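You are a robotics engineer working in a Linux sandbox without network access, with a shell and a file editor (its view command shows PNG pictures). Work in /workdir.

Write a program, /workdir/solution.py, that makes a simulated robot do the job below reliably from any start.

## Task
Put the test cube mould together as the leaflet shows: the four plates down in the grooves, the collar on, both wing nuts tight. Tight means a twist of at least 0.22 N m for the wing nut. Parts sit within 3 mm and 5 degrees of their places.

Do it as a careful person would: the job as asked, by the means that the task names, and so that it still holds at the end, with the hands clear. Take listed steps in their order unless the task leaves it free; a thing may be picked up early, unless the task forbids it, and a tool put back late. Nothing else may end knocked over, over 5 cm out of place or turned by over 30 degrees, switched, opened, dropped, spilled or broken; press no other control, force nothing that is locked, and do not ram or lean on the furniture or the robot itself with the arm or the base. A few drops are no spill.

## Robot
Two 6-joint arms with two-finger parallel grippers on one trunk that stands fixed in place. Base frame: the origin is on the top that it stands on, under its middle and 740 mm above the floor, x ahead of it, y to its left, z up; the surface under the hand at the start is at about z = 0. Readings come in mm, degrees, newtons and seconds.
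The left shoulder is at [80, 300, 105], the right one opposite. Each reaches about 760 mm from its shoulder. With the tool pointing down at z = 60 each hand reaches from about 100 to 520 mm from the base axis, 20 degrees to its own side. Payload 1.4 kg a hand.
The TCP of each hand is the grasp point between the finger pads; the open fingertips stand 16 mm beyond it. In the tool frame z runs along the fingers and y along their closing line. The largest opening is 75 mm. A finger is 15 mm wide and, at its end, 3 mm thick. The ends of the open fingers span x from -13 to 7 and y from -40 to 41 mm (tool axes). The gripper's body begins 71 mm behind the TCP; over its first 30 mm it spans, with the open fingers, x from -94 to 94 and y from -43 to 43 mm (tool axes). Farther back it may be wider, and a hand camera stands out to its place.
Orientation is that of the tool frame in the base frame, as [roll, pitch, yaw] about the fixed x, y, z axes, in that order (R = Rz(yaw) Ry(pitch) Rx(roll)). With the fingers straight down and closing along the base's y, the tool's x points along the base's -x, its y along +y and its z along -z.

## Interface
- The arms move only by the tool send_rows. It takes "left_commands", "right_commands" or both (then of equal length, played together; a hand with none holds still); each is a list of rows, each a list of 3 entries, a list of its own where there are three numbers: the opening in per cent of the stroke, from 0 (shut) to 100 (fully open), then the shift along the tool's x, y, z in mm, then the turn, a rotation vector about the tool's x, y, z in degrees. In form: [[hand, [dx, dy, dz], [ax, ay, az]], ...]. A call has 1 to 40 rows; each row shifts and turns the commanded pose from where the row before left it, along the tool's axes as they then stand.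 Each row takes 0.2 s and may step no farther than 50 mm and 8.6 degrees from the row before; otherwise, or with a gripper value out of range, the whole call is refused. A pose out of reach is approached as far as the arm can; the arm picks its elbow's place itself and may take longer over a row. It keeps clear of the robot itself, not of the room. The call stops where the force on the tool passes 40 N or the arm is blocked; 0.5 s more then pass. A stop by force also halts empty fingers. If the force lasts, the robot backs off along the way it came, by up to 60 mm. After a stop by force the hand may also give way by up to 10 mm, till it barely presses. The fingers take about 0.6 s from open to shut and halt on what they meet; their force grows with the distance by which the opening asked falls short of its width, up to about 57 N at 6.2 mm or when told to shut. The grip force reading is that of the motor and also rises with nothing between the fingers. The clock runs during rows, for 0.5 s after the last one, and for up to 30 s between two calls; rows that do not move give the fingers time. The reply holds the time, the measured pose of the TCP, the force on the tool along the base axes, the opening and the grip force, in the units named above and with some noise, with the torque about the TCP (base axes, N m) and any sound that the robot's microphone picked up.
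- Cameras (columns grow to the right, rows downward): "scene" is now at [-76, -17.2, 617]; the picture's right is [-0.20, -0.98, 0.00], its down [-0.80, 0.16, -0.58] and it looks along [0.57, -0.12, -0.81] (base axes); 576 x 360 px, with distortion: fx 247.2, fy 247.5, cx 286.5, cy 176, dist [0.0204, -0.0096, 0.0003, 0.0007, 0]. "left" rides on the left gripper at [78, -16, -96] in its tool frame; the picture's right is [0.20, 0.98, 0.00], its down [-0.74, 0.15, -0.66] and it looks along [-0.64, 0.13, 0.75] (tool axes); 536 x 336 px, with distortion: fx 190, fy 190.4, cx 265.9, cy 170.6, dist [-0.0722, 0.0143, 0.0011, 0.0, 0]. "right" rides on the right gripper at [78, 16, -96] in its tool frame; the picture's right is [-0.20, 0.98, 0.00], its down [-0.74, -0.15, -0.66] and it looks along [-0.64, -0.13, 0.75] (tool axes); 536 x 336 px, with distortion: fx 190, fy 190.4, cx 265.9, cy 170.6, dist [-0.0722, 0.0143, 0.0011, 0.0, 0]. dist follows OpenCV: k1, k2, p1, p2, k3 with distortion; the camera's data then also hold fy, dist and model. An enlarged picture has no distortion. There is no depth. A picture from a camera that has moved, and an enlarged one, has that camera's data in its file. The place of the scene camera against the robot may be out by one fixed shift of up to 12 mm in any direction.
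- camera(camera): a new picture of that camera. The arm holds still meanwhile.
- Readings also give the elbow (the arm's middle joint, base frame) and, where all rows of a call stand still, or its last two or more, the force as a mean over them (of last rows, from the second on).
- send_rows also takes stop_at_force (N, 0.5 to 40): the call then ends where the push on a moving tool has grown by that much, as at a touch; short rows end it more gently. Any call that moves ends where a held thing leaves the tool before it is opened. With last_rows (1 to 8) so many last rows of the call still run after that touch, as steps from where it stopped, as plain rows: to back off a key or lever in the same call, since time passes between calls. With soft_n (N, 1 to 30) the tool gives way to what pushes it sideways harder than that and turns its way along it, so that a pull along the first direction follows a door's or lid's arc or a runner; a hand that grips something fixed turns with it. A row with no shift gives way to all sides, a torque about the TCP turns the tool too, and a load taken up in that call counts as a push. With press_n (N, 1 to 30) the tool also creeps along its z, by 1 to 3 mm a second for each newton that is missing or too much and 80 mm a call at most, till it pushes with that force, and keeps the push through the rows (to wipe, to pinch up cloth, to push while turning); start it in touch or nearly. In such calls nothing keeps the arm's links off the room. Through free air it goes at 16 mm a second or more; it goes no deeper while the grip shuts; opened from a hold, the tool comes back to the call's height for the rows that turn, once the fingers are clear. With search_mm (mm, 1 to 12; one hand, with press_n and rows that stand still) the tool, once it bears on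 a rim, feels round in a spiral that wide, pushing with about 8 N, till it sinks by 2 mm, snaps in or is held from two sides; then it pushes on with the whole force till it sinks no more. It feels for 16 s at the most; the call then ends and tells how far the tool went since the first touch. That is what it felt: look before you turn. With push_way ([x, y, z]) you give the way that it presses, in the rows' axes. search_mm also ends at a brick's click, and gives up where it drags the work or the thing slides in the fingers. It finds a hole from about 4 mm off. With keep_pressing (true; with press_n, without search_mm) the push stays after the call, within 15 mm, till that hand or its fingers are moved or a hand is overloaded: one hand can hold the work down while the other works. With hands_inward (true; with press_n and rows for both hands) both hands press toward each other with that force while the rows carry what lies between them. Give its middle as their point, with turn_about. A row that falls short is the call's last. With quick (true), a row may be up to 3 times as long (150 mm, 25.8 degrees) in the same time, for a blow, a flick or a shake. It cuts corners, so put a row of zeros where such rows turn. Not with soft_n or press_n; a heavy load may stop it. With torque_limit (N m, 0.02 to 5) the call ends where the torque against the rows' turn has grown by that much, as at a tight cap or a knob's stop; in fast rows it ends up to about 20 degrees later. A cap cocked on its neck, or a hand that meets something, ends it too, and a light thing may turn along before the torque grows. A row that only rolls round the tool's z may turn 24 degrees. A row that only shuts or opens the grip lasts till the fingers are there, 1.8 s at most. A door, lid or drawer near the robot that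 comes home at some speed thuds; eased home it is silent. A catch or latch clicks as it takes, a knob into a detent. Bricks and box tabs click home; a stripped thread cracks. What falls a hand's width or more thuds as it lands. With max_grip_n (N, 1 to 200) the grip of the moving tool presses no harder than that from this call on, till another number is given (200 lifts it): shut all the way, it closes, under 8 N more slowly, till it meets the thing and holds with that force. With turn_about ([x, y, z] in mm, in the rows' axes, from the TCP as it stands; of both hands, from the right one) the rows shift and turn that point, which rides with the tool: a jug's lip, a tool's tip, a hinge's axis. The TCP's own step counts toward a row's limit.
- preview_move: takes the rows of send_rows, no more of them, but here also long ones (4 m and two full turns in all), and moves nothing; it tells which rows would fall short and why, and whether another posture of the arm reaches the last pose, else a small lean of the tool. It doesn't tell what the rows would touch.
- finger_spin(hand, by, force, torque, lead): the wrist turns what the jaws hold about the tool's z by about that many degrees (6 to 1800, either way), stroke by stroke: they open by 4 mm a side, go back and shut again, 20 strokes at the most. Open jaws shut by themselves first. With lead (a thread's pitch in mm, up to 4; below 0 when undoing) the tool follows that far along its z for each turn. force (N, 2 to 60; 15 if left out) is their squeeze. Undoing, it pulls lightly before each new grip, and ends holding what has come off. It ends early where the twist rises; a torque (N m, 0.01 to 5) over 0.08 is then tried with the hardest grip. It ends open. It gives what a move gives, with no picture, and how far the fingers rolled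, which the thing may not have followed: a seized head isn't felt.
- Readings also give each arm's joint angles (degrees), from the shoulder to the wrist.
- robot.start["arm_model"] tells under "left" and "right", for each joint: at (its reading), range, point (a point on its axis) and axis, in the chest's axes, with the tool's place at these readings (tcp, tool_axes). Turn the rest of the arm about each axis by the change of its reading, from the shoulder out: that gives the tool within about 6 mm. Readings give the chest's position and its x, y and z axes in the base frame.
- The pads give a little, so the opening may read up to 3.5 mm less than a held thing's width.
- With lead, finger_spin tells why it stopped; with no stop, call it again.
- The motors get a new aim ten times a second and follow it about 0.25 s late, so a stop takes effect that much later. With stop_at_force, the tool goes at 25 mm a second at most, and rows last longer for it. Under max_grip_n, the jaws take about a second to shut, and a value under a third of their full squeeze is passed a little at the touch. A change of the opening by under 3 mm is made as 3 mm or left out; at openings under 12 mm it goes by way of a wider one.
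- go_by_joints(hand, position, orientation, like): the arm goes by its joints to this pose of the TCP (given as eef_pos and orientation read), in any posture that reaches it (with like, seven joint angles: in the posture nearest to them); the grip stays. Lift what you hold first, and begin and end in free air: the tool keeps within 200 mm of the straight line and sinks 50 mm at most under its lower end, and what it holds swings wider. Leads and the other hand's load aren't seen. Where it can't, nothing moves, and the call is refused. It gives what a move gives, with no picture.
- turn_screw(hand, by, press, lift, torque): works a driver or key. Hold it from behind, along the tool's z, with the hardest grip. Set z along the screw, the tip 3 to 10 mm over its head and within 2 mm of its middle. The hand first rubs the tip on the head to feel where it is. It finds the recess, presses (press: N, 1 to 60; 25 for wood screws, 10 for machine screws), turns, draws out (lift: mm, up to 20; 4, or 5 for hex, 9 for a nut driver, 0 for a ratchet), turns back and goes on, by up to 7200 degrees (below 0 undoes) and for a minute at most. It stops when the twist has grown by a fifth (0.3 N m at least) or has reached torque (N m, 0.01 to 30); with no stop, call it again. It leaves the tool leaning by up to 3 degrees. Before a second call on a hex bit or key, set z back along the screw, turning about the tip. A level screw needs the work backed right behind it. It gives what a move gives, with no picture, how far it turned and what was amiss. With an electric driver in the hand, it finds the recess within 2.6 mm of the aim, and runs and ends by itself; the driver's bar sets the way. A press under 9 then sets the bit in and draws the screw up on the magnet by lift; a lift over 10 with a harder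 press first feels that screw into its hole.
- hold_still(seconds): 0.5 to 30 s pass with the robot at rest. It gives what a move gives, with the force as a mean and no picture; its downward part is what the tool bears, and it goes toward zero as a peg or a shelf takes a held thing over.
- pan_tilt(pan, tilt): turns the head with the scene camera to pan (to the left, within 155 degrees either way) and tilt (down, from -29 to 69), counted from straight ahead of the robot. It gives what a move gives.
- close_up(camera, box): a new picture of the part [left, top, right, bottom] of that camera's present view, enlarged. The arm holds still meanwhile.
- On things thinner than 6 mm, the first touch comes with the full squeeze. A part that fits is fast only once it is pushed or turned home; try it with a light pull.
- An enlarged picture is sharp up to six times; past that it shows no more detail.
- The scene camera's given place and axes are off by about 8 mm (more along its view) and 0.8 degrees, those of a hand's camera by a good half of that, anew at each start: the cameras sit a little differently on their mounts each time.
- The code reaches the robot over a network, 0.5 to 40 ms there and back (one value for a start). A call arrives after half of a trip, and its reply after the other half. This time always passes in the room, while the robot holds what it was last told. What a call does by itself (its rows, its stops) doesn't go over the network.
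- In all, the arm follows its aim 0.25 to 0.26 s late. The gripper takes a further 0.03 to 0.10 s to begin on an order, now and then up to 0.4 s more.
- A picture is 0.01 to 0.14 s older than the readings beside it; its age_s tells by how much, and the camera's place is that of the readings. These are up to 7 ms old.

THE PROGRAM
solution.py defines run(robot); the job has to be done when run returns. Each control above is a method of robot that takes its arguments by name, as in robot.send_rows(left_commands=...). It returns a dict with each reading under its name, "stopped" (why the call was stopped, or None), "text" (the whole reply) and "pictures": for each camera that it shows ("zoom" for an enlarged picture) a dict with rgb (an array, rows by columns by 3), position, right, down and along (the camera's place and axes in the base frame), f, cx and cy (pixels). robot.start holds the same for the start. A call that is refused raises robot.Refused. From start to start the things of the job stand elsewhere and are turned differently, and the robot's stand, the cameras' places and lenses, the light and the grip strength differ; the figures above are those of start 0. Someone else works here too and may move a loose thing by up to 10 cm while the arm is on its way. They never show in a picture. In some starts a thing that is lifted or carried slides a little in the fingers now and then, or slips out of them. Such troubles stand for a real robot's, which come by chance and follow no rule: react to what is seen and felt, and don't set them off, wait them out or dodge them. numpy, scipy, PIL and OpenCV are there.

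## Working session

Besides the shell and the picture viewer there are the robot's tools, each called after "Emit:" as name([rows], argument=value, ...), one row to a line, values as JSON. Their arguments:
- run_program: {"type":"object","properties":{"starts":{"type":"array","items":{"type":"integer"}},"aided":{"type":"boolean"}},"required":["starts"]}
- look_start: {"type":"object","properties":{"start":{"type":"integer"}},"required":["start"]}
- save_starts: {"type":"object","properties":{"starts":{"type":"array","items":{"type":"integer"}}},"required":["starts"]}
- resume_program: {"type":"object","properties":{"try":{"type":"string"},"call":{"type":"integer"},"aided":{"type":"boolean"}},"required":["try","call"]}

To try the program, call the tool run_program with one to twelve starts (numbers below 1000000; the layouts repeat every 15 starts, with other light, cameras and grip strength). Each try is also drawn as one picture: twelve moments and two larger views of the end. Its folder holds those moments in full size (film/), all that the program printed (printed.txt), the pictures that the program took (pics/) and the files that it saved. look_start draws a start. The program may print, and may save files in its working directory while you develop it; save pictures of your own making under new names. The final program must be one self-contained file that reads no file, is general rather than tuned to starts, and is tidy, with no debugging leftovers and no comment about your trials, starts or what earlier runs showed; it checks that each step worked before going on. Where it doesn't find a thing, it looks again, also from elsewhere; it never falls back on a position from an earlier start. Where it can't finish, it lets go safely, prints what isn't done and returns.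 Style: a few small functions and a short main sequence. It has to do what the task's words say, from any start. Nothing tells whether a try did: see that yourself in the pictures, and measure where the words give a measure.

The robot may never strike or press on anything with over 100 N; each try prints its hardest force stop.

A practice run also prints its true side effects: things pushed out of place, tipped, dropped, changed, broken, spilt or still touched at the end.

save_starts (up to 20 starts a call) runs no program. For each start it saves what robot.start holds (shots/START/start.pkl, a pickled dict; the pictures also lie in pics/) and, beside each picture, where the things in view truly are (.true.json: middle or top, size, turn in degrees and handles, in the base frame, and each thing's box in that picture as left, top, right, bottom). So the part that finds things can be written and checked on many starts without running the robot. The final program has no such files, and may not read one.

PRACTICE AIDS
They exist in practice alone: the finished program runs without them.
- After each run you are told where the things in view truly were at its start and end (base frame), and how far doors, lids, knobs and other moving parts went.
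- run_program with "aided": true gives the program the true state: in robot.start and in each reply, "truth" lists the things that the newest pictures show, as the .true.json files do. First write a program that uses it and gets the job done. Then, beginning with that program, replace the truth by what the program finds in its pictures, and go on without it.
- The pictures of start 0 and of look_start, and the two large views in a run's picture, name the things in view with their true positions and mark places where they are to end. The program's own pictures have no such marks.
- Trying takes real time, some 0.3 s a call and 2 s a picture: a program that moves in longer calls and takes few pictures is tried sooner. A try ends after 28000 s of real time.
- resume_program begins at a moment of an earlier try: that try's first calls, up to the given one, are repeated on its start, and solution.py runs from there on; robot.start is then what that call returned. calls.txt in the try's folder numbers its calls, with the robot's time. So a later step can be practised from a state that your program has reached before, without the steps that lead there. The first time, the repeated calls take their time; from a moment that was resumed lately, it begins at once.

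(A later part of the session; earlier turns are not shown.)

```bash
cd /workdir && wc -l src/*.py && cat build.sh
```

```text
   45 src/kin0.py
  125 src/p1_geometry.py
  142 src/p2_shapes.py
  249 src/p3_vision.py
  127 src/p4_things.py
  180 src/p5_arm.py
  133 src/p6_space.py
  203 src/p7_bench.py
  319 src/p8_handling.py
  113 src/p9_task.py
  155 src/shape0.py
 1791 total
#!/bin/bash
# build.sh            -> final solution; build.sh dbg [extra files appended after the debug layer]
cd /workdir
if [ "$1" = dbg ]; then shift; cat src/p[1-9]_*.py exp/debug.py "$@" > solution.py; else cat src/p[1-9]_*.py > solution.py; fi
python3 -c "import ast;ast.parse(open('/workdir/solution.py').read())" && wc -l solution.py
```

```bash
cd /workdir && cat src/p1*.py src/p2*.py
```

```text
"""Puts the test cube mould together: sides, cross plates, collar, wing nuts.

The hand cameras find every part by fitting its known shape to the edges in close-ups. Each
sighting also refines the arms' calibration. Lengths are in mm, angles in degrees, and poses
are 4 x 4 matrices in the base frame unless their name says otherwise.
"""
from functools import cached_property, lru_cache

import cv2
import numpy as np
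from scipy.sparse.csgraph import dijkstra
from scipy.spatial import Delaunay
from scipy.spatial.transform import Rotation


class Trouble(Exception):
    """A step did not work out."""


# ---------------------------------------------------------------- geometry

def pose(position=(0, 0, 0), rotation=np.eye(3)):
    T = np.eye(4)
    T[:3, :3], T[:3, 3] = rotation, position
    return T


def shift(x=0, y=0, z=0):
    return pose((x, y, z))


def turn(x=0, y=0, z=0):
    """The pose turned by a rotation vector."""
    return pose(rotation=cv2.Rodrigues(np.radians([x, y, z], dtype=float))[0])


def rotvec(T):
    return np.degrees(Rotation.from_matrix(T[:3, :3]).as_rotvec())


def apply(T, points):
    return np.asarray(points, float) @ np.swapaxes(T[..., :3, :3], -1, -2) + (T[..., None, :3, 3] if T.ndim > 2 else T[:3, 3])


def nudge(T, step, about):
    """T shifted by step[:3] and turned by step[3:] about a point."""
    return pose(about + step[:3]) @ turn(*step[3:]) @ pose(-about) @ T


def difference(A, B, about):
    """The step with which nudge takes B to A."""
    D = A @ inv(B)
    return np.r_[apply(D, about) - about, rotvec(D)]


def levelled(T, about):
    """T turned about a point so that its steepest axis stands exactly upright."""
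    axis = T[:3, np.abs(T[2, :3]).argmax()]
    return nudge(T, np.r_[0, 0, 0, np.degrees(np.cross(axis * np.sign(axis[2]), (0, 0, 1)))], about)


def spread_of(sigmas, T=np.eye(4)):
    """The covariance of a step whose six parts have these uncertainties along the axes of T."""
    axes = np.kron(np.eye(2), T[:3, :3])
    return axes @ np.diag(np.square(sigmas)) @ axes.T


def unit(v):
    return v / (norm(v, axis=-1, keepdims=True) + 1e-12)


inv, norm = np.linalg.inv, np.linalg.norm


# ---------------------------------------------------------------- kinematics

MIRROR = {'left': 1, 'right': -1}
LOW = np.array([-148., -88, 2, -88, 2, -118])
HIGH = np.array([173., 118, 175, 88, 178, 118])
JOINT_AXIS = (2, 1, 1, 1, 0, 2)
JOINT_ZERO = np.array([0, 0, 90, 90, 90, 0])
JOINT_PLACE = ((0, 0, 0), (20, 0, 0), (0, 0, 264), (245, 0, 60), (0, 0, -73.9), (0, 0, 0))
TOOL = shift(-44, 0, -166.35) @ turn(y=180)


def joint_signs(hand):
    s = MIRROR[hand]
    return np.array([-s, 1, 1, 1, s, s])


def links(hand, q):
    """The frames of the six links and of the tool, for one posture or many."""
    angles = np.radians((q - JOINT_ZERO) * joint_signs(hand))
    frames = [shift(60, 300 * MIRROR[hand], 105)]
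    for j, axis in enumerate(JOINT_AXIS):
        T = np.tile(pose(JOINT_PLACE[j]), q.shape[:-1] + (1, 1))
        a, b = (axis + 1) % 3, (axis + 2) % 3
        T[..., a, a] = T[..., b, b] = np.cos(angles[..., j])
        T[..., b, a], T[..., a, b] = np.sin(angles[..., j]), -np.sin(angles[..., j])
        frames.append(frames[-1] @ T)
    return frames[1:] + [frames[-1] @ TOOL]


def forward(hand, q):
    return links(hand, q)[-1]


def inverse(hand, T):
    """The posture for one tool pose or many; NaN where it is too far off."""
    W = shift(-60, -300 * MIRROR[hand], -105) @ T @ inv(TOOL)
    swing = np.arctan2(W[..., 1, 3], W[..., 0, 3])
    c, s = np.cos(swing)[..., None], np.sin(swing)[..., None]
    ahead, across = c * W[..., 0, :] + s * W[..., 1, :], c * W[..., 1, :] - s * W[..., 0, :]
    pitch = np.arctan2(ahead[..., 2], W[..., 2, 2])
    r, z = ahead[..., 3] - 20 + 73.9 * np.sin(pitch), W[..., 2, 3] + 73.9 * np.cos(pitch)
    upper, fore = 264, np.hypot(245, 60)
    with np.errstate(invalid='ignore'):
        bend = np.arccos((r**2 + z**2 - upper**2 - fore**2) / (2 * upper * fore))
    shoulder = np.arctan2(r, z) - np.arctan2(fore * np.sin(bend), upper + fore * np.cos(bend))
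    elbow = bend - np.arctan2(245, 60)
    roll, spin = -np.arcsin(np.clip(across[..., 2], -1, 1)), np.arctan2(across[..., 0], across[..., 1])
    angles = np.stack([swing, shoulder, elbow, pitch - shoulder - elbow, roll, spin], -1)
    return np.degrees(angles) * joint_signs(hand) + JOINT_ZERO


# ---------------------------------------------------------------- shapes

def arc(x, y, r, start=0, end=345, count=24):
    a = np.radians(np.linspace(start, end, count))
    return np.c_[x + r * np.cos(a), y + r * np.sin(a)]


def level(outline, z):
    return np.c_[outline, np.full(len(outline), float(z))]


def prism(outline, bottom, top, top_outline=None):
    return np.array([level(outline, bottom), level(outline if top_outline is None else top_outline, top)])


def rectangle(x0, x1, y0, y1):
    return np.array([(x0, y0), (x1, y0), (x1, y1), (x0, y1)], float)


def block(x0, x1, y0, y1, z0, z1):
    return prism(rectangle(x0, x1, y0, y1), z0, z1)


def both(solids, axis=0):
    """The solids and their mirror images."""
    return solids + [s * np.where(np.arange(3) == axis, -1, 1) for s in solids]


class Shape:
    """A union of convex prisms, with points spread along its edges and along the rims of its holes."""

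    def __init__(self, solids, rims=(), spacing=2.):
        self.solids, self.rims = list(solids), list(rims)
        planes, edges = [], []
        for lo, hi in solids:
            lo2, hi2, middle = np.roll(lo, -1, 0), np.roll(hi, -1, 0), (lo + hi).mean(0) / 2
            at = np.r_[(lo + lo2 + hi + hi2) / 4, [lo.mean(0), hi.mean(0)]]
            n = unit(np.r_[np.cross(hi2 - lo, hi - lo2), [np.cross(lo, lo2).sum(0), np.cross(hi, hi2).sum(0)]])
            n *= np.sign(((at - middle) * n).sum(1))[:, None]
            planes.append(np.c_[n, -(n * at).sum(1)])
            walls = n[:-2]
            edges += [(lo, lo2, walls, n[-2]), (hi, hi2, walls, n[-1]), (lo, hi, walls, np.roll(walls, 1, 0))]
        for rim in rims:
            up = unit(np.cross(rim, np.roll(rim, -1, 0)).sum(0))
            edges.append((rim, np.roll(rim, -1, 0), up, up))
        self.first = np.cumsum([0] + [len(p) for p in planes[:-1]])
        self.planes = np.concatenate(planes).astype(np.float32)
        a, b, n1, n2 = np.concatenate([np.broadcast_arrays(*e) for e in edges], 1)
        counts = np.ceil(norm(b - a, axis=1) / spacing).astype(int)
        a, b, n1, n2 = (np.repeat(v, counts, 0) for v in (a, b, n1, n2))
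        P = a + (b - a) * np.concatenate([(np.arange(c) + .5) / c for c in counts])[:, None]
        sharp = ((n1 * n2).sum(1) < .75) | (n1 == n2).all(1)
        flush = self.contains(P + .2 * (n1 - n2)) != self.contains(P + .2 * (n2 - n1))
        real = ~(sharp & flush) & ~self.contains(P + .2 * (n1 + n2))
        self.points, self.tangents = P[real], ((b - a) / np.repeat(counts, counts)[:, None])[real]
        self.normals, self.sharp = np.array([n1[real], n2[real]]), sharp[real]
        self.edge = np.repeat(np.arange(len(counts)), counts)[real]
        self.corners = np.concatenate([s.reshape(-1, 3) for s in solids])
        self.middle = (self.corners.min(0) + self.corners.max(0)) / 2

    def heights(self, points):
        return np.float32(points) @ self.planes[:, :3].T + self.planes[:, 3]

    def contains(self, points):
        return (np.maximum.reduceat(self.heights(points), self.first, 1) < 0).any(1)

    def hides(self, points, eye, margin=-.05):
        """Which of the points the shape, grown by margin, hides from the eye (all in its own frame)."""
        near, far = self.heights(points) - margin, self.heights(eye) - margin
        cross = near / (near - far + 1e-9)
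        enter, leave = np.where(near > 0, np.where(far > 0, 2, cross), 0), np.where(far > 0, cross, 1)
        return (np.maximum.reduceat(enter, self.first, 1) < np.minimum.reduceat(leave, self.first, 1)).any(1)

    def visible(self, eye):
        """The indices of the edge points that show from the eye."""
        a, b = ((eye - self.points) * self.normals).sum(2) > 0
        k = np.flatnonzero((self.sharp & (a | b)) | (a != b))
        return k[~self.hides(self.points[k], eye)]


def joined(placed):
    """One shape out of (shape, pose) pairs."""
    return Shape([apply(T, s) for shape, T in placed for s in shape.solids],
                 [apply(T, r) for shape, T in placed for r in shape.rims])


FLOOR, WALL_TOP, COLLAR_TOP, STUD_TOP, PIN_TOP = 8, 58, 78, 87, 25
STUD_X, PIN_X, PIN_Y, GROOVES = 120, 103, 29.5, (-84, -28, 28, 84)


def base_shape():
    corners = ((1, 1), (-1, 1), (-1, -1), (1, -1))
    outline = np.concatenate([arc(129 * a, 47.2 * b, 8.6, 90 * k, 90 * k + 90, 5) for k, (a, b) in enumerate(corners)])
    pins = both([prism(arc(PIN_X, PIN_Y, 2.9), FLOOR, PIN_TOP - .4, arc(PIN_X, PIN_Y, 1.8))], 1)
    return Shape([prism(outline, 1.8, FLOOR)] + both(pins + [prism(arc(STUD_X, 0, 3.8), FLOOR, STUD_TOP)]))


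def side_shape():
    """Stands along x with its grooves toward +y."""
    ends = [-94] + [x + d for x in GROOVES for d in (-3.3, 3.3)] + [94]
    lands = [block(a, b, 1.5, 4.5, .4, 49.8) for a, b in zip(ends[::2], ends[1::2])]
    eye = prism(np.r_[[(93.7, -9.5)], arc(PIN_X, 0, 9.5, -90, 90, 9), [(93.7, 9.5)]], .4, 8)
    return Shape([block(-94, 94, -4.5, 1.5, .4, 49.8)] + lands + both([eye]),
                 [level(arc(x, 0, 3.55), 8) for x in (-PIN_X, PIN_X)], 1.5)


def collar_shape():
    ear = prism(np.r_[[(94, -20.3)], arc(STUD_X, 0, 12.9, -68, 68, 9), [(94, 20.3)]], 12.8, 19.7)
    return Shape(both([block(-94, 94, 25, 33.8, .8, 19.7)], 1) + both([block(81.3, 94, -25, 25, .8, 19.7), ear]),
                 [level(arc(x, 0, 4.35), 19.7) for x in (-STUD_X, STUD_X)])


def nut_shape():
    """Stands on its hub with the wings along x."""
    wing = [(6.7, 1.7), (14.1, 4.7), (19.5, 13.5), (19.5, 20.6), (16, 23.7), (10.9, 22.6), (6.7, 11.5)]
    return Shape([prism(arc(0, 0, 8), 0, 10.7, arc(0, 0, 7.5))] + both([prism(wing, -1.3, 1.3)[..., [0, 2, 1]]]),
                 [level(arc(0, 0, 5.2), 10.7), level(arc(0, 0, 5.2), 0)[::-1]], .8)


def finger_solids(opening):
    """Both fingers in the tool frame, in three sections from the tips back."""
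    cuts = [level(rectangle(back, 7.1, opening / 2 + gap, opening / 2 + gap + thick), z) for z, back, gap, thick in
            ((16, -4.5, -.1, 3), (-10.9, -28.8, .75, 6.9), (-35, -50, 2.3, 15.2), (-66, -94, 3, 33))]
    return both([np.array(pair) for pair in zip(cuts, cuts[1:])], 1)


@lru_cache(None)
def hand_shape(opening):
    return Shape(finger_solids(opening) + [block(-94, 6, -50, 50, -100, -62)], spacing=99)


PLATE_SHAPE = Shape([block(-27.4, 27.4, -2.9, 2.9, 5, 49.9),
                     prism(rectangle(-26.8, 26.8, -2.3, 2.3), .1, 5, rectangle(-27.4, 27.4, -2.9, 2.9))], spacing=1)
RACK_SLOTS = [shift(x, 0, 4) @ turn(z=90) for x in (-66, -22, 22, 66)]
RACK_BODY = Shape([block(-82, 82, -30, 30, 0, 15), block(-104, 104, -14, 14, 0, 6)], spacing=99)
LEAFLET_SHAPE = Shape([prism([(-96, 0), (-95, 0), (55, 264), (54, 265)], -210, 210)[..., [2, 0, 1]]], spacing=8)
UPPER_ARM = Shape([block(-40, 40, -45, 45, -60, 290)], spacing=99)
FOREARM = Shape([block(-30, 290, -45, 45, -30, 100)], spacing=99)
TRUNK = Shape([prism(arc(0, 0, 55), 0, 70), prism(arc(0, 0, 28), 60, 640, arc(-130, 0, 28))]
              + both([block(20, 100, 195, 405, 0, 5), prism(arc(60, 300, 48), 0, 140)], 1), spacing=99)
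```

```bash
cd /workdir && cat src/p3*.py src/p4*.py
```

```text
# ---------------------------------------------------------------- vision

TRUST = 2.  # how much an edge point of unit weight tells, per square pixel


def doubt(surprise):
    """What a fit's score loses for lying off the guess by so many squared standard deviations."""
    return .03 * np.log1p(surprise / 10)


class View:
    """An undistorted picture, its camera's pose, and the robot's (shape, pose) pairs, the camera's own hand first."""

    def __init__(self, picture, T, own=()):
        self.rgb, self.T, self.own = picture['rgb'], T, list(own)
        self.f, self.centre = picture['f'], np.array([picture['cx'], picture['cy']])
        self.size = np.array(self.rgb.shape[1::-1])
        log = np.log(cv2.GaussianBlur(np.float32(self.rgb), (0, 0), .7) + 15)
        self.tone = log @ np.float32([[.3, 1.2, -.9], [.4, 0, 1.8], [.3, -1.2, -.9]])  # light, warm, green

    def project(self, points):
        X = (points - self.T[:3, 3]) @ self.T[:3, :3]
        return X[..., :2] / np.maximum(X[..., 2:], 1) * self.f + self.centre

    def frames(self, pixels):
        return ((pixels > 3) & (pixels < self.size - 4)).all(-1)

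    def sample(self, image, pixels, border=cv2.BORDER_REPLICATE):
        return cv2.remap(image, np.float32(pixels), None, cv2.INTER_LINEAR, borderMode=border)

    @cached_property
    def edges(self):
        """How clearly each pixel lies on an edge, for eight directions."""
        gx, gy = (cv2.Sobel(self.tone, cv2.CV_32F, *d, scale=.25) for d in ((1, 0), (0, 1)))
        xx, yy, xy = (cv2.GaussianBlur((a * b).sum(2), (0, 0), .7) for a, b in ((gx, gx), (gy, gy), (gx, gy)))
        power, angle = np.hypot(xx - yy, 2 * xy), np.arctan2(2 * xy, xx - yy)
        maps = []
        for way in np.arange(8) * np.pi / 8:
            sides = [cv2.warpAffine(power, np.array([(1, 0, s * np.cos(way)), (0, 1, s * np.sin(way))]), power.shape[::-1]) for s in (-1, 1)]
            maps.append((power >= np.maximum(*sides)) * power / (power + .01) * np.maximum(np.cos(angle - 2 * way), 0)**2)
        return np.float32(maps)

    def edge_maps(self, blur):
        """How near each pixel is to an edge, for eight directions; the border stands for what is out of sight."""
        maps = self.edges.copy()
        for step in range(2 * blur):
            around = cv2.getStructuringElement((cv2.MORPH_CROSS, cv2.MORPH_RECT)[step % 2], (3, 3))
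            maps = np.maximum(maps, np.array([cv2.dilate(m, around) for m in maps]) * (1 - .6 / (blur + 1)))
        maps[:, [0, -1]] = maps[:, :, [0, -1]] = .25
        return maps

    @cached_property
    def blind(self):
        return self.cover(self.own[:1], 14) | self.cover(self.own[1:], 3)

    def cover(self, placed, grow=0):
        """The mask of the pixels that (shape, pose) pairs cover."""
        mask = np.zeros(self.rgb.shape[:2], np.uint8)
        for solid in (apply(T, s.reshape(-1, 3)) for shape, T in placed for s in shape.solids):
            ahead = solid[(solid - self.T[:3, 3]) @ self.T[:3, 2] > 5]
            if len(ahead) > 2:
                cv2.fillConvexPoly(mask, cv2.convexHull(np.int32(self.project(ahead).clip(-9e3, 9e3))), 1)
        return cv2.dilate(mask, np.ones((2 * grow + 1,) * 2, np.uint8)) > 0


def unhidden(points, eye, placed):
    shows = np.ones(len(points), bool)
    for shape, T in placed:
        shows[shows] = ~shape.hides(apply(inv(T), points[shows]), apply(inv(T), eye), .8)
    return shows


def seen_edges(view, shape, T, others):
    """The indices of the shape's edge points that show in the view."""
    k = shape.visible(apply(inv(T), view.T[:3, 3]))
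    k = k[view.frames(view.project(apply(T, shape.points[k])))]
    return k[unhidden(apply(T, shape.points[k]), view.T[:3, 3], view.own + others)]


def edge_pixels(view, shape, T, k):
    """Edge points in space and in the picture, the edges' normals in the picture, and the points' weights.

    The weights keep the long edges of a part from drowning out the short ones.
    """
    points = apply(T, shape.points[k])
    pixels = view.project(points)
    along = view.project(points + shape.tangents[k] @ T[:3, :3].T) - pixels
    lengths = np.minimum(norm(along, axis=1), 6)
    return points, pixels, unit(along)[:, ::-1] * (1, -1), lengths / np.sqrt(np.bincount(shape.edge[k], lengths)[shape.edge[k]] + 8)


def edge_offsets(view, pixels, normals, reach):
    """How far along each normal the likeliest edge of the picture lies, and how clear it is (0 to 1)."""
    steps = np.arange(-int(2 * reach) - 4, int(2 * reach) + 5)
    lines = pixels[:, None] + steps[:, None] * normals[:, None]
    along = normals[:, None, ::-1] * (1, -1)
    profile = np.mean([view.sample(view.tone, lines + a * along) for a in (-3, -1.5, 0, 1.5, 3)], 0)
    slope = norm(profile[:, 2:] - profile[:, :-2], axis=2)
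    before, peak, after = slope[:, :-2], slope[:, 1:-1], slope[:, 2:]
    at = steps[2:-2] + np.clip((before - after) / (2 * (before - 2 * peak + after) - 1e-9), -.5, .5)
    clear = peak**2 / (peak**2 + .12**2) * ((peak >= before) & (peak > after))
    best = np.arange(len(pixels)), (clear * np.sqrt(peak) * np.exp(-.5 * (at / reach)**2)).argmax(1)
    return at[best], clear[best]


class Fit:
    """A shape's pose, moved from a start till its edges lie on those of the view.

    The pose is drawn toward guess, whose covariance is spread (a step as in nudge, about the
    shape's middle). score is the share of the edges that were found, extent how much edge shows.
    """

    def __init__(self, view, shape, others, start, guess, spread, reaches=(3, 2, 1.5, 1.5)):
        self.T, self.guess, self.score, self.extent, self.surprise = start, guess, 0., 0., 0.
        prior, about = inv(spread), apply(guess, shape.middle)
        for i, reach in enumerate(reaches):
            if i % 2 == 0:
                k = seen_edges(view, shape, self.T, others)
            if len(k) < 6:
                return
            drift = difference(self.T, guess, about)
            J, shares, offsets, clear = self.measure(view, shape, k, about + drift[:3], reach)
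            step = np.zeros(6)
            for scale in (reach, .6 * reach, .5 * reach):
                weights = TRUST * shares * clear / (1 + ((offsets - J @ step) / scale)**2)**2
                self.information = J.T @ (J * weights[:, None])
                step = np.linalg.solve(self.information + prior, J.T @ (weights * offsets) - prior @ drift)
            self.T = nudge(self.T, step, about + drift[:3])
        self.drift = drift + step
        self.surprise = self.drift @ prior @ self.drift
        self.score = np.average(clear * np.exp(-.5 * ((offsets - J @ step) / 1.3)**2), weights=shares)
        self.extent = shares.sum()

    def measure(self, view, shape, k, about, reach):
        points, pixels, normals, shares = edge_pixels(view, shape, self.T, k)
        X = (points - view.T[:3, 3]) @ view.T[:3, :3]
        gain = np.c_[normals, -(normals * X[:, :2]).sum(1) / X[:, 2]] * (view.f / X[:, 2:]) @ view.T[:3, :3].T
        return (np.c_[gain, np.radians(np.cross(points - about, gain))], shares, *edge_offsets(view, pixels, normals, reach))


def search(view, shape, others, start, guess, spread):
    """Poses around the start in which the shape lies well on the picture's edges, by differential evolution."""
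    chance, about = np.random.default_rng(0), apply(start, shape.middle)
    drift, prior = difference(start, guess, apply(guess, shape.middle)), inv(spread)
    steps = chance.multivariate_normal(np.zeros(6), spread, 3000) * chance.uniform(.1, 2.8, (3000, 1))
    T = start
    for blur, count in ((6, 300), (3, 200), (1, 100)):
        k = seen_edges(view, shape, T, others)
        if len(k) < 10:
            return []
        _, _, normals, shares = edge_pixels(view, shape, T, k)
        picks = np.searchsorted(np.cumsum(shares), (np.arange(200) + .5) / 200 * shares.sum())
        ways = np.round(np.arctan2(normals[picks, 1], normals[picks, 0]) * 8 / np.pi).astype(int) % 8
        points, maps = apply(start, shape.points[k[picks]]) - about, view.edge_maps(blur)

        def merits(steps):
            turned = points @ Rotation.from_rotvec(-steps[:, 3:], degrees=True).as_matrix()
            pixels = view.project(turned + (about + steps[:, None, :3]))
            u, v = np.clip(pixels + .5, 0, view.size - 1).astype(int).transpose(2, 0, 1)
            return maps[ways, v, u].mean(1) - doubt((((steps + drift) @ prior) * (steps + drift)).sum(1))

        steps = steps[np.argsort(-merits(steps))[:count]]
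        scores = merits(steps)
        for _ in range(20):
            a, b = steps[chance.integers(count, size=(2, count))]
            trials = steps + (a - b) * chance.uniform(.3, 1, (count, 1))**2
            trial_scores = merits(trials)
            steps, scores = np.where((trial_scores > scores)[:, None], trials, steps), np.maximum(scores, trial_scores)
        T = nudge(start, steps[scores.argmax()], about)
    found = []
    for step in steps[np.argsort(-scores)]:
        T = nudge(start, step, about)
        pixels = view.project(apply(T, shape.points[k[picks]]))
        if all(np.abs(pixels - other).max() > 4 for _, other in found):
            found.append((T, pixels))
    return [T for T, _ in found[:5]]


def best_fit(view, shape, others, guesses, spread, hints=()):
    """The best fit of a shape near any of the guesses, or near the hints where there are any."""
    fits = [Fit(view, shape, others, T, guess, spread) for guess in guesses for start in hints or [guess]
            for T in [start] + search(view, shape, others, start, guess, spread)]
    most = max(fit.extent for fit in fits) + 1
    return max(fits, key=lambda fit: (fit.score - .15) * fit.extent / most - doubt(fit.surprise))


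def colours(view, wood):
    """How much each pixel looks like each material (0 to 1), judged against the tone of the wood."""
    light, warm, green = np.moveaxis(view.tone - np.float32(wood), 2, 0)

    def ramp(value, zero, one):
        return np.clip((value - zero) / (one - zero), 0, 1)

    grey = ramp(warm, -.15, -.4) * ramp(green, .4, .25)
    paper = ramp(np.abs(light - .4), .3, .15) * ramp(np.abs(warm + .37), .22, .12) * ramp(np.abs(green), .22, .14)
    painted, brass = ramp(green, .25, .5), ramp(warm, .2, .45) * ramp(light, -.9, -.3)
    return {'metal': grey * ramp(light, -.8, -.4), 'green': painted, 'brass': brass, 'any': np.max([grey, painted, brass], 0),
            'paper': cv2.morphologyEx(paper, cv2.MORPH_CLOSE, np.ones((15, 15)))}


def wood_tone(view):
    """The tone of the bench top, or None where too little of it shows."""
    light, warm, green = np.moveaxis(view.tone, 2, 0)
    woody = (warm > .33) & (warm < .9) & (np.abs(green - .1) < .15) & (light > 4.4)
    return np.median(view.tone[woody], 0) if woody.mean() > .05 else None


def grid(xs, ys, zs):
    return np.stack(np.meshgrid(xs, ys, zs), -1).reshape(-1, 3).astype(float)


class Pattern:
    """How a part in one resting pose shows: points that have its colour, and points around that have not."""

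    def __init__(self, colour, inside, outside, cell, rest=np.eye(4)):
        self.colour, self.cell, self.rest = colour, cell, rest
        self.marks = ((inside, 1 / len(inside)), (outside, -1.6 / len(outside)))
        self.pad = int(norm(outside[:, :2], axis=1).max() / cell) + 2
        span = 180 if np.allclose(inside[:, :2].mean(0), 0, atol=.5) else 360
        self.yaws = np.arange(0, span, np.clip(np.degrees(1.2 / self.pad), 3, 15))

    @classmethod
    def of(cls, colour, shape, z, cell, gap, rest=np.eye(4)):
        """The pattern of the shape's outline from above, taken to lie at height z."""
        half = np.abs(apply(rest, shape.points)[:, :2]).max(0)
        points = grid(*(np.arange(-n, n + 1) * cell for n in (half + gap) // cell + 2), [z])
        below, eye = apply(inv(rest), points - (0, 0, 99)), apply(inv(rest), (0, 0, 1e5))
        solid, near, far = (shape.hides(below, eye, margin) for margin in (0, gap, gap + cell))
        inside, outside = points[solid], points[far & ~near]
        return cls(colour, inside[::len(inside) // 100 + 1], outside[::len(outside) // 100 + 1], cell, rest)

    def spot(self, view, image, centre, reach, least=.3):
        """Where on the bench, within reach of centre, the pattern shows: (score, pose) pairs."""
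        count = int(reach / self.cell) + self.pad
        ticks = np.arange(-count, count + 1) * self.cell
        ground = np.stack(np.meshgrid(ticks + centre[0], ticks + centre[1], [0]), -1)[:, :, 0]
        image = np.float32(np.where(view.blind, 0, image - .15))
        layers = [(points[points[:, 2] == z], view.sample(image * weight, view.project(ground + (0, 0, z)), cv2.BORDER_CONSTANT))
                  for points, weight in self.marks for z in np.unique(points[:, 2])]
        size = len(ticks) - 2 * self.pad
        best, best_yaw = np.full((size, size), -1, np.float32), np.zeros((size, size))
        for yaw in self.yaws:
            score = np.full((size, size), -.1, np.float32)
            for points, layer in layers:
                for u, v in np.round(apply(turn(z=yaw), points)[:, :2] / self.cell).astype(int) + self.pad:
                    score += layer[v:v + size, u:u + size]
            best_yaw[score > best], best = yaw, np.maximum(score, best)
        peaks = np.argwhere((best > least) & (best == cv2.dilate(best, np.ones((13, 13)))))
        return [(best[v, u], pose(ground[v + self.pad, u + self.pad]) @ turn(z=best_yaw[v, u]) @ self.rest) for v, u in peaks]
# ---------------------------------------------------------------- the things on the bench

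TOUCH = np.array([1.5, 0, 12])  # the point between the pads that takes hold
HALF_TURN = turn(z=180)
NUT_SPAN = 39


class Grasp:
    """A hold at a point of a part, with the tool leaning about its closing line; T is the tool in the part's frame."""

    def __init__(self, point, yaw, lean, width, room, cost=0., seats=True):
        self.T = pose(point) @ turn(z=yaw) @ turn(y=180 + lean) @ pose(-TOUCH)
        self.width, self.opening, self.cost, self.seats = width, min(width + room, 75), cost, seats


def grasps(point, yaw, leans, width, room, cost=0., seats=True):
    return [Grasp(point, yaw + flip, lean, width, room, cost + abs(lean) / 30, seats) for flip in (0, 180) for lean in leans]


class Kind:
    """What the parts of one sort have in common.

    count is how many have to be found, depth how far the fingers reach down them, wobble how far
    from level they may rest, and roll how far they may roll about their own z.
    """

    def __init__(self, name, count, shape, patterns, holds=(), depth=0, wobble=.2, roll=0):
        self.name, self.count, self.shape, self.patterns = name, count, shape, patterns
        self.grasps, self.depth, self.wobble, self.roll = holds, depth, wobble, roll
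        self.length = np.ptp(shape.corners[:, 0])


def slope(xs, zs):
    return grid(xs, [0], zs) @ np.array([(1, 0, 0), (0, 1, 0), (0, 150 / 265, 1)]) - (0, 96, 0)


def make_kinds():
    leans, lying = (0, -13, 13, -26, 26, -39), shift(0, 12, 8) @ turn(x=90)
    base, side, collar, nut = base_shape(), side_shape(), collar_shape(), nut_shape()
    rack = joined([(PLATE_SHAPE, T) for T in RACK_SLOTS])
    along, across = np.linspace(-90, 90, 25), np.linspace(-24, 24, 7)
    page = (15, 90, 170, 250)
    return (
        Kind('base', 1, base, [Pattern.of('any', base, FLOOR, 6, 8)]),
        Kind('side', 2, side, [Pattern('metal', grid(along, [-1.5, 1.5], [50]), grid(along, [-12, 12], [50]), 3)],
             grasps((0, 0, 30), 0, leans, 9, 22), 25),
        Kind('rack', 1, rack, [Pattern('brass', grid([-66, -22, 22, 66], across, [36, 52]),
                                       np.r_[grid(along, [-50, 50], [44]), grid([-100, 100], across, [44])], 3)]),
        Kind('plate', 0, PLATE_SHAPE, [Pattern('brass', grid(across, [0], [10, 30, 48]), grid([-38, 38], [0], [10, 30, 48]), 3)],
             grasps((0, 0, 38), 0, leans, 6, 18), 17, .6),
        Kind('collar', 1, collar, [Pattern.of('green', collar, 18, 4, 8)],
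             grasps((0, 0, 8), 0, leans, 68, 7)
             + [g for y in (-29.5, 29.5) for g in grasps((0, y, 8), 0, leans, 9, 22, 2, False)], 17),
        Kind('nut', 2, nut, [Pattern.of('metal', nut, 8, 2.5, 5, lying), Pattern.of('metal', nut, 12, 2.5, 5)],
             grasps((0, 0, 17), 90, (0, 25, -25, 50, -64, 70, -77, 90, -90), NUT_SPAN, 18), 14, 2, 10),
        Kind('leaflet', 1, LEAFLET_SHAPE, [Pattern('paper', slope(np.linspace(-195, 195, 14), page),
             np.r_[slope(np.linspace(-195, 195, 10), (-30, 290)), slope((-235, 235), page)], 10)]))


BASE, SIDE, RACK, PLATE, COLLAR, NUT, LEAFLET = KINDS = make_kinds()


class Thing:
    def __init__(self, kind, T=np.eye(4)):
        self.kind, self.shape, self.T = kind, kind.shape, T
        self.sure, self.evidence = True, 0  # whether it is known which way round it stands, and how surely
        self.failures = np.zeros(2 * len(kind.grasps))  # for each arm and grasp
        self.place, self.tight = None, False  # for a nut on its stud: its pose against the mould, and whether it is tight

    @property
    def middle(self):
        return apply(self.T, self.shape.middle)

    @property
    def level(self):
        return levelled(self.T, self.middle)

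    def adjust(self, step):
        self.T = nudge(self.T, step, self.middle)

    def resting(self, across, yaw):
        """The covariance of its pose where it rests on something."""
        wobble = self.kind.wobble
        return spread_of((across, across, .3 + wobble / 4, wobble, wobble, yaw)) + spread_of((0, 0, 0, 0, 0, self.kind.roll), self.T)


class Estimate:
    """A Kalman filter over the calibrations of the arms and the poses of the things."""
    UNMODELLED = spread_of((.25, .25, .4, .12, .12, .06))

    def __init__(self):
        self.spread, self.slots, self.postures = np.zeros((0, 0)), {}, {}

    def reset(self, member, spread):
        if member not in self.slots:
            self.slots[member] = len(self.spread) + np.arange(len(spread))
            self.spread = np.pad(self.spread, (0, len(spread)))
        k = self.slots[member]
        self.spread[k] = self.spread[:, k] = 0
        self.spread[np.ix_(k, k)] = spread

    def fade(self, arm):
        """Forgets the arm's local offsets as far as it has moved since it last looked."""
        q, k = arm.posture(), self.slots[arm][12:]
        kept = np.exp(-np.square((q - self.postures.get(arm, q)) / 45).sum())
        self.postures[arm] = q
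        arm.calibration[12:] *= kept
        self.spread[k] *= kept
        self.spread[:, k] *= kept
        self.spread[k, k] += (1 - kept**2) * arm.LOCAL**2

    def expect(self, arm, thing):
        """How the pose in which the arm's camera sees the thing depends on the state, and its covariance."""
        H, eye = np.zeros((6, len(self.spread))), arm.eye()
        H[:, self.slots[thing]] = np.eye(6)
        for k, change in zip(self.slots[arm], .01 * np.eye(len(arm.calibration))):
            H[:, k] = difference(eye, arm.eye(change), thing.middle) / .01
        return H, H @ self.spread @ H.T + self.UNMODELLED

    def absorb(self, arm, thing, fit):
        H, S = self.expect(arm, thing)
        gain = self.spread @ H.T @ inv(S)
        self.spread -= gain @ (S - inv(inv(S) + fit.information)) @ gain.T
        for member, k in self.slots.items():
            member.adjust(gain[k] @ fit.drift)
```

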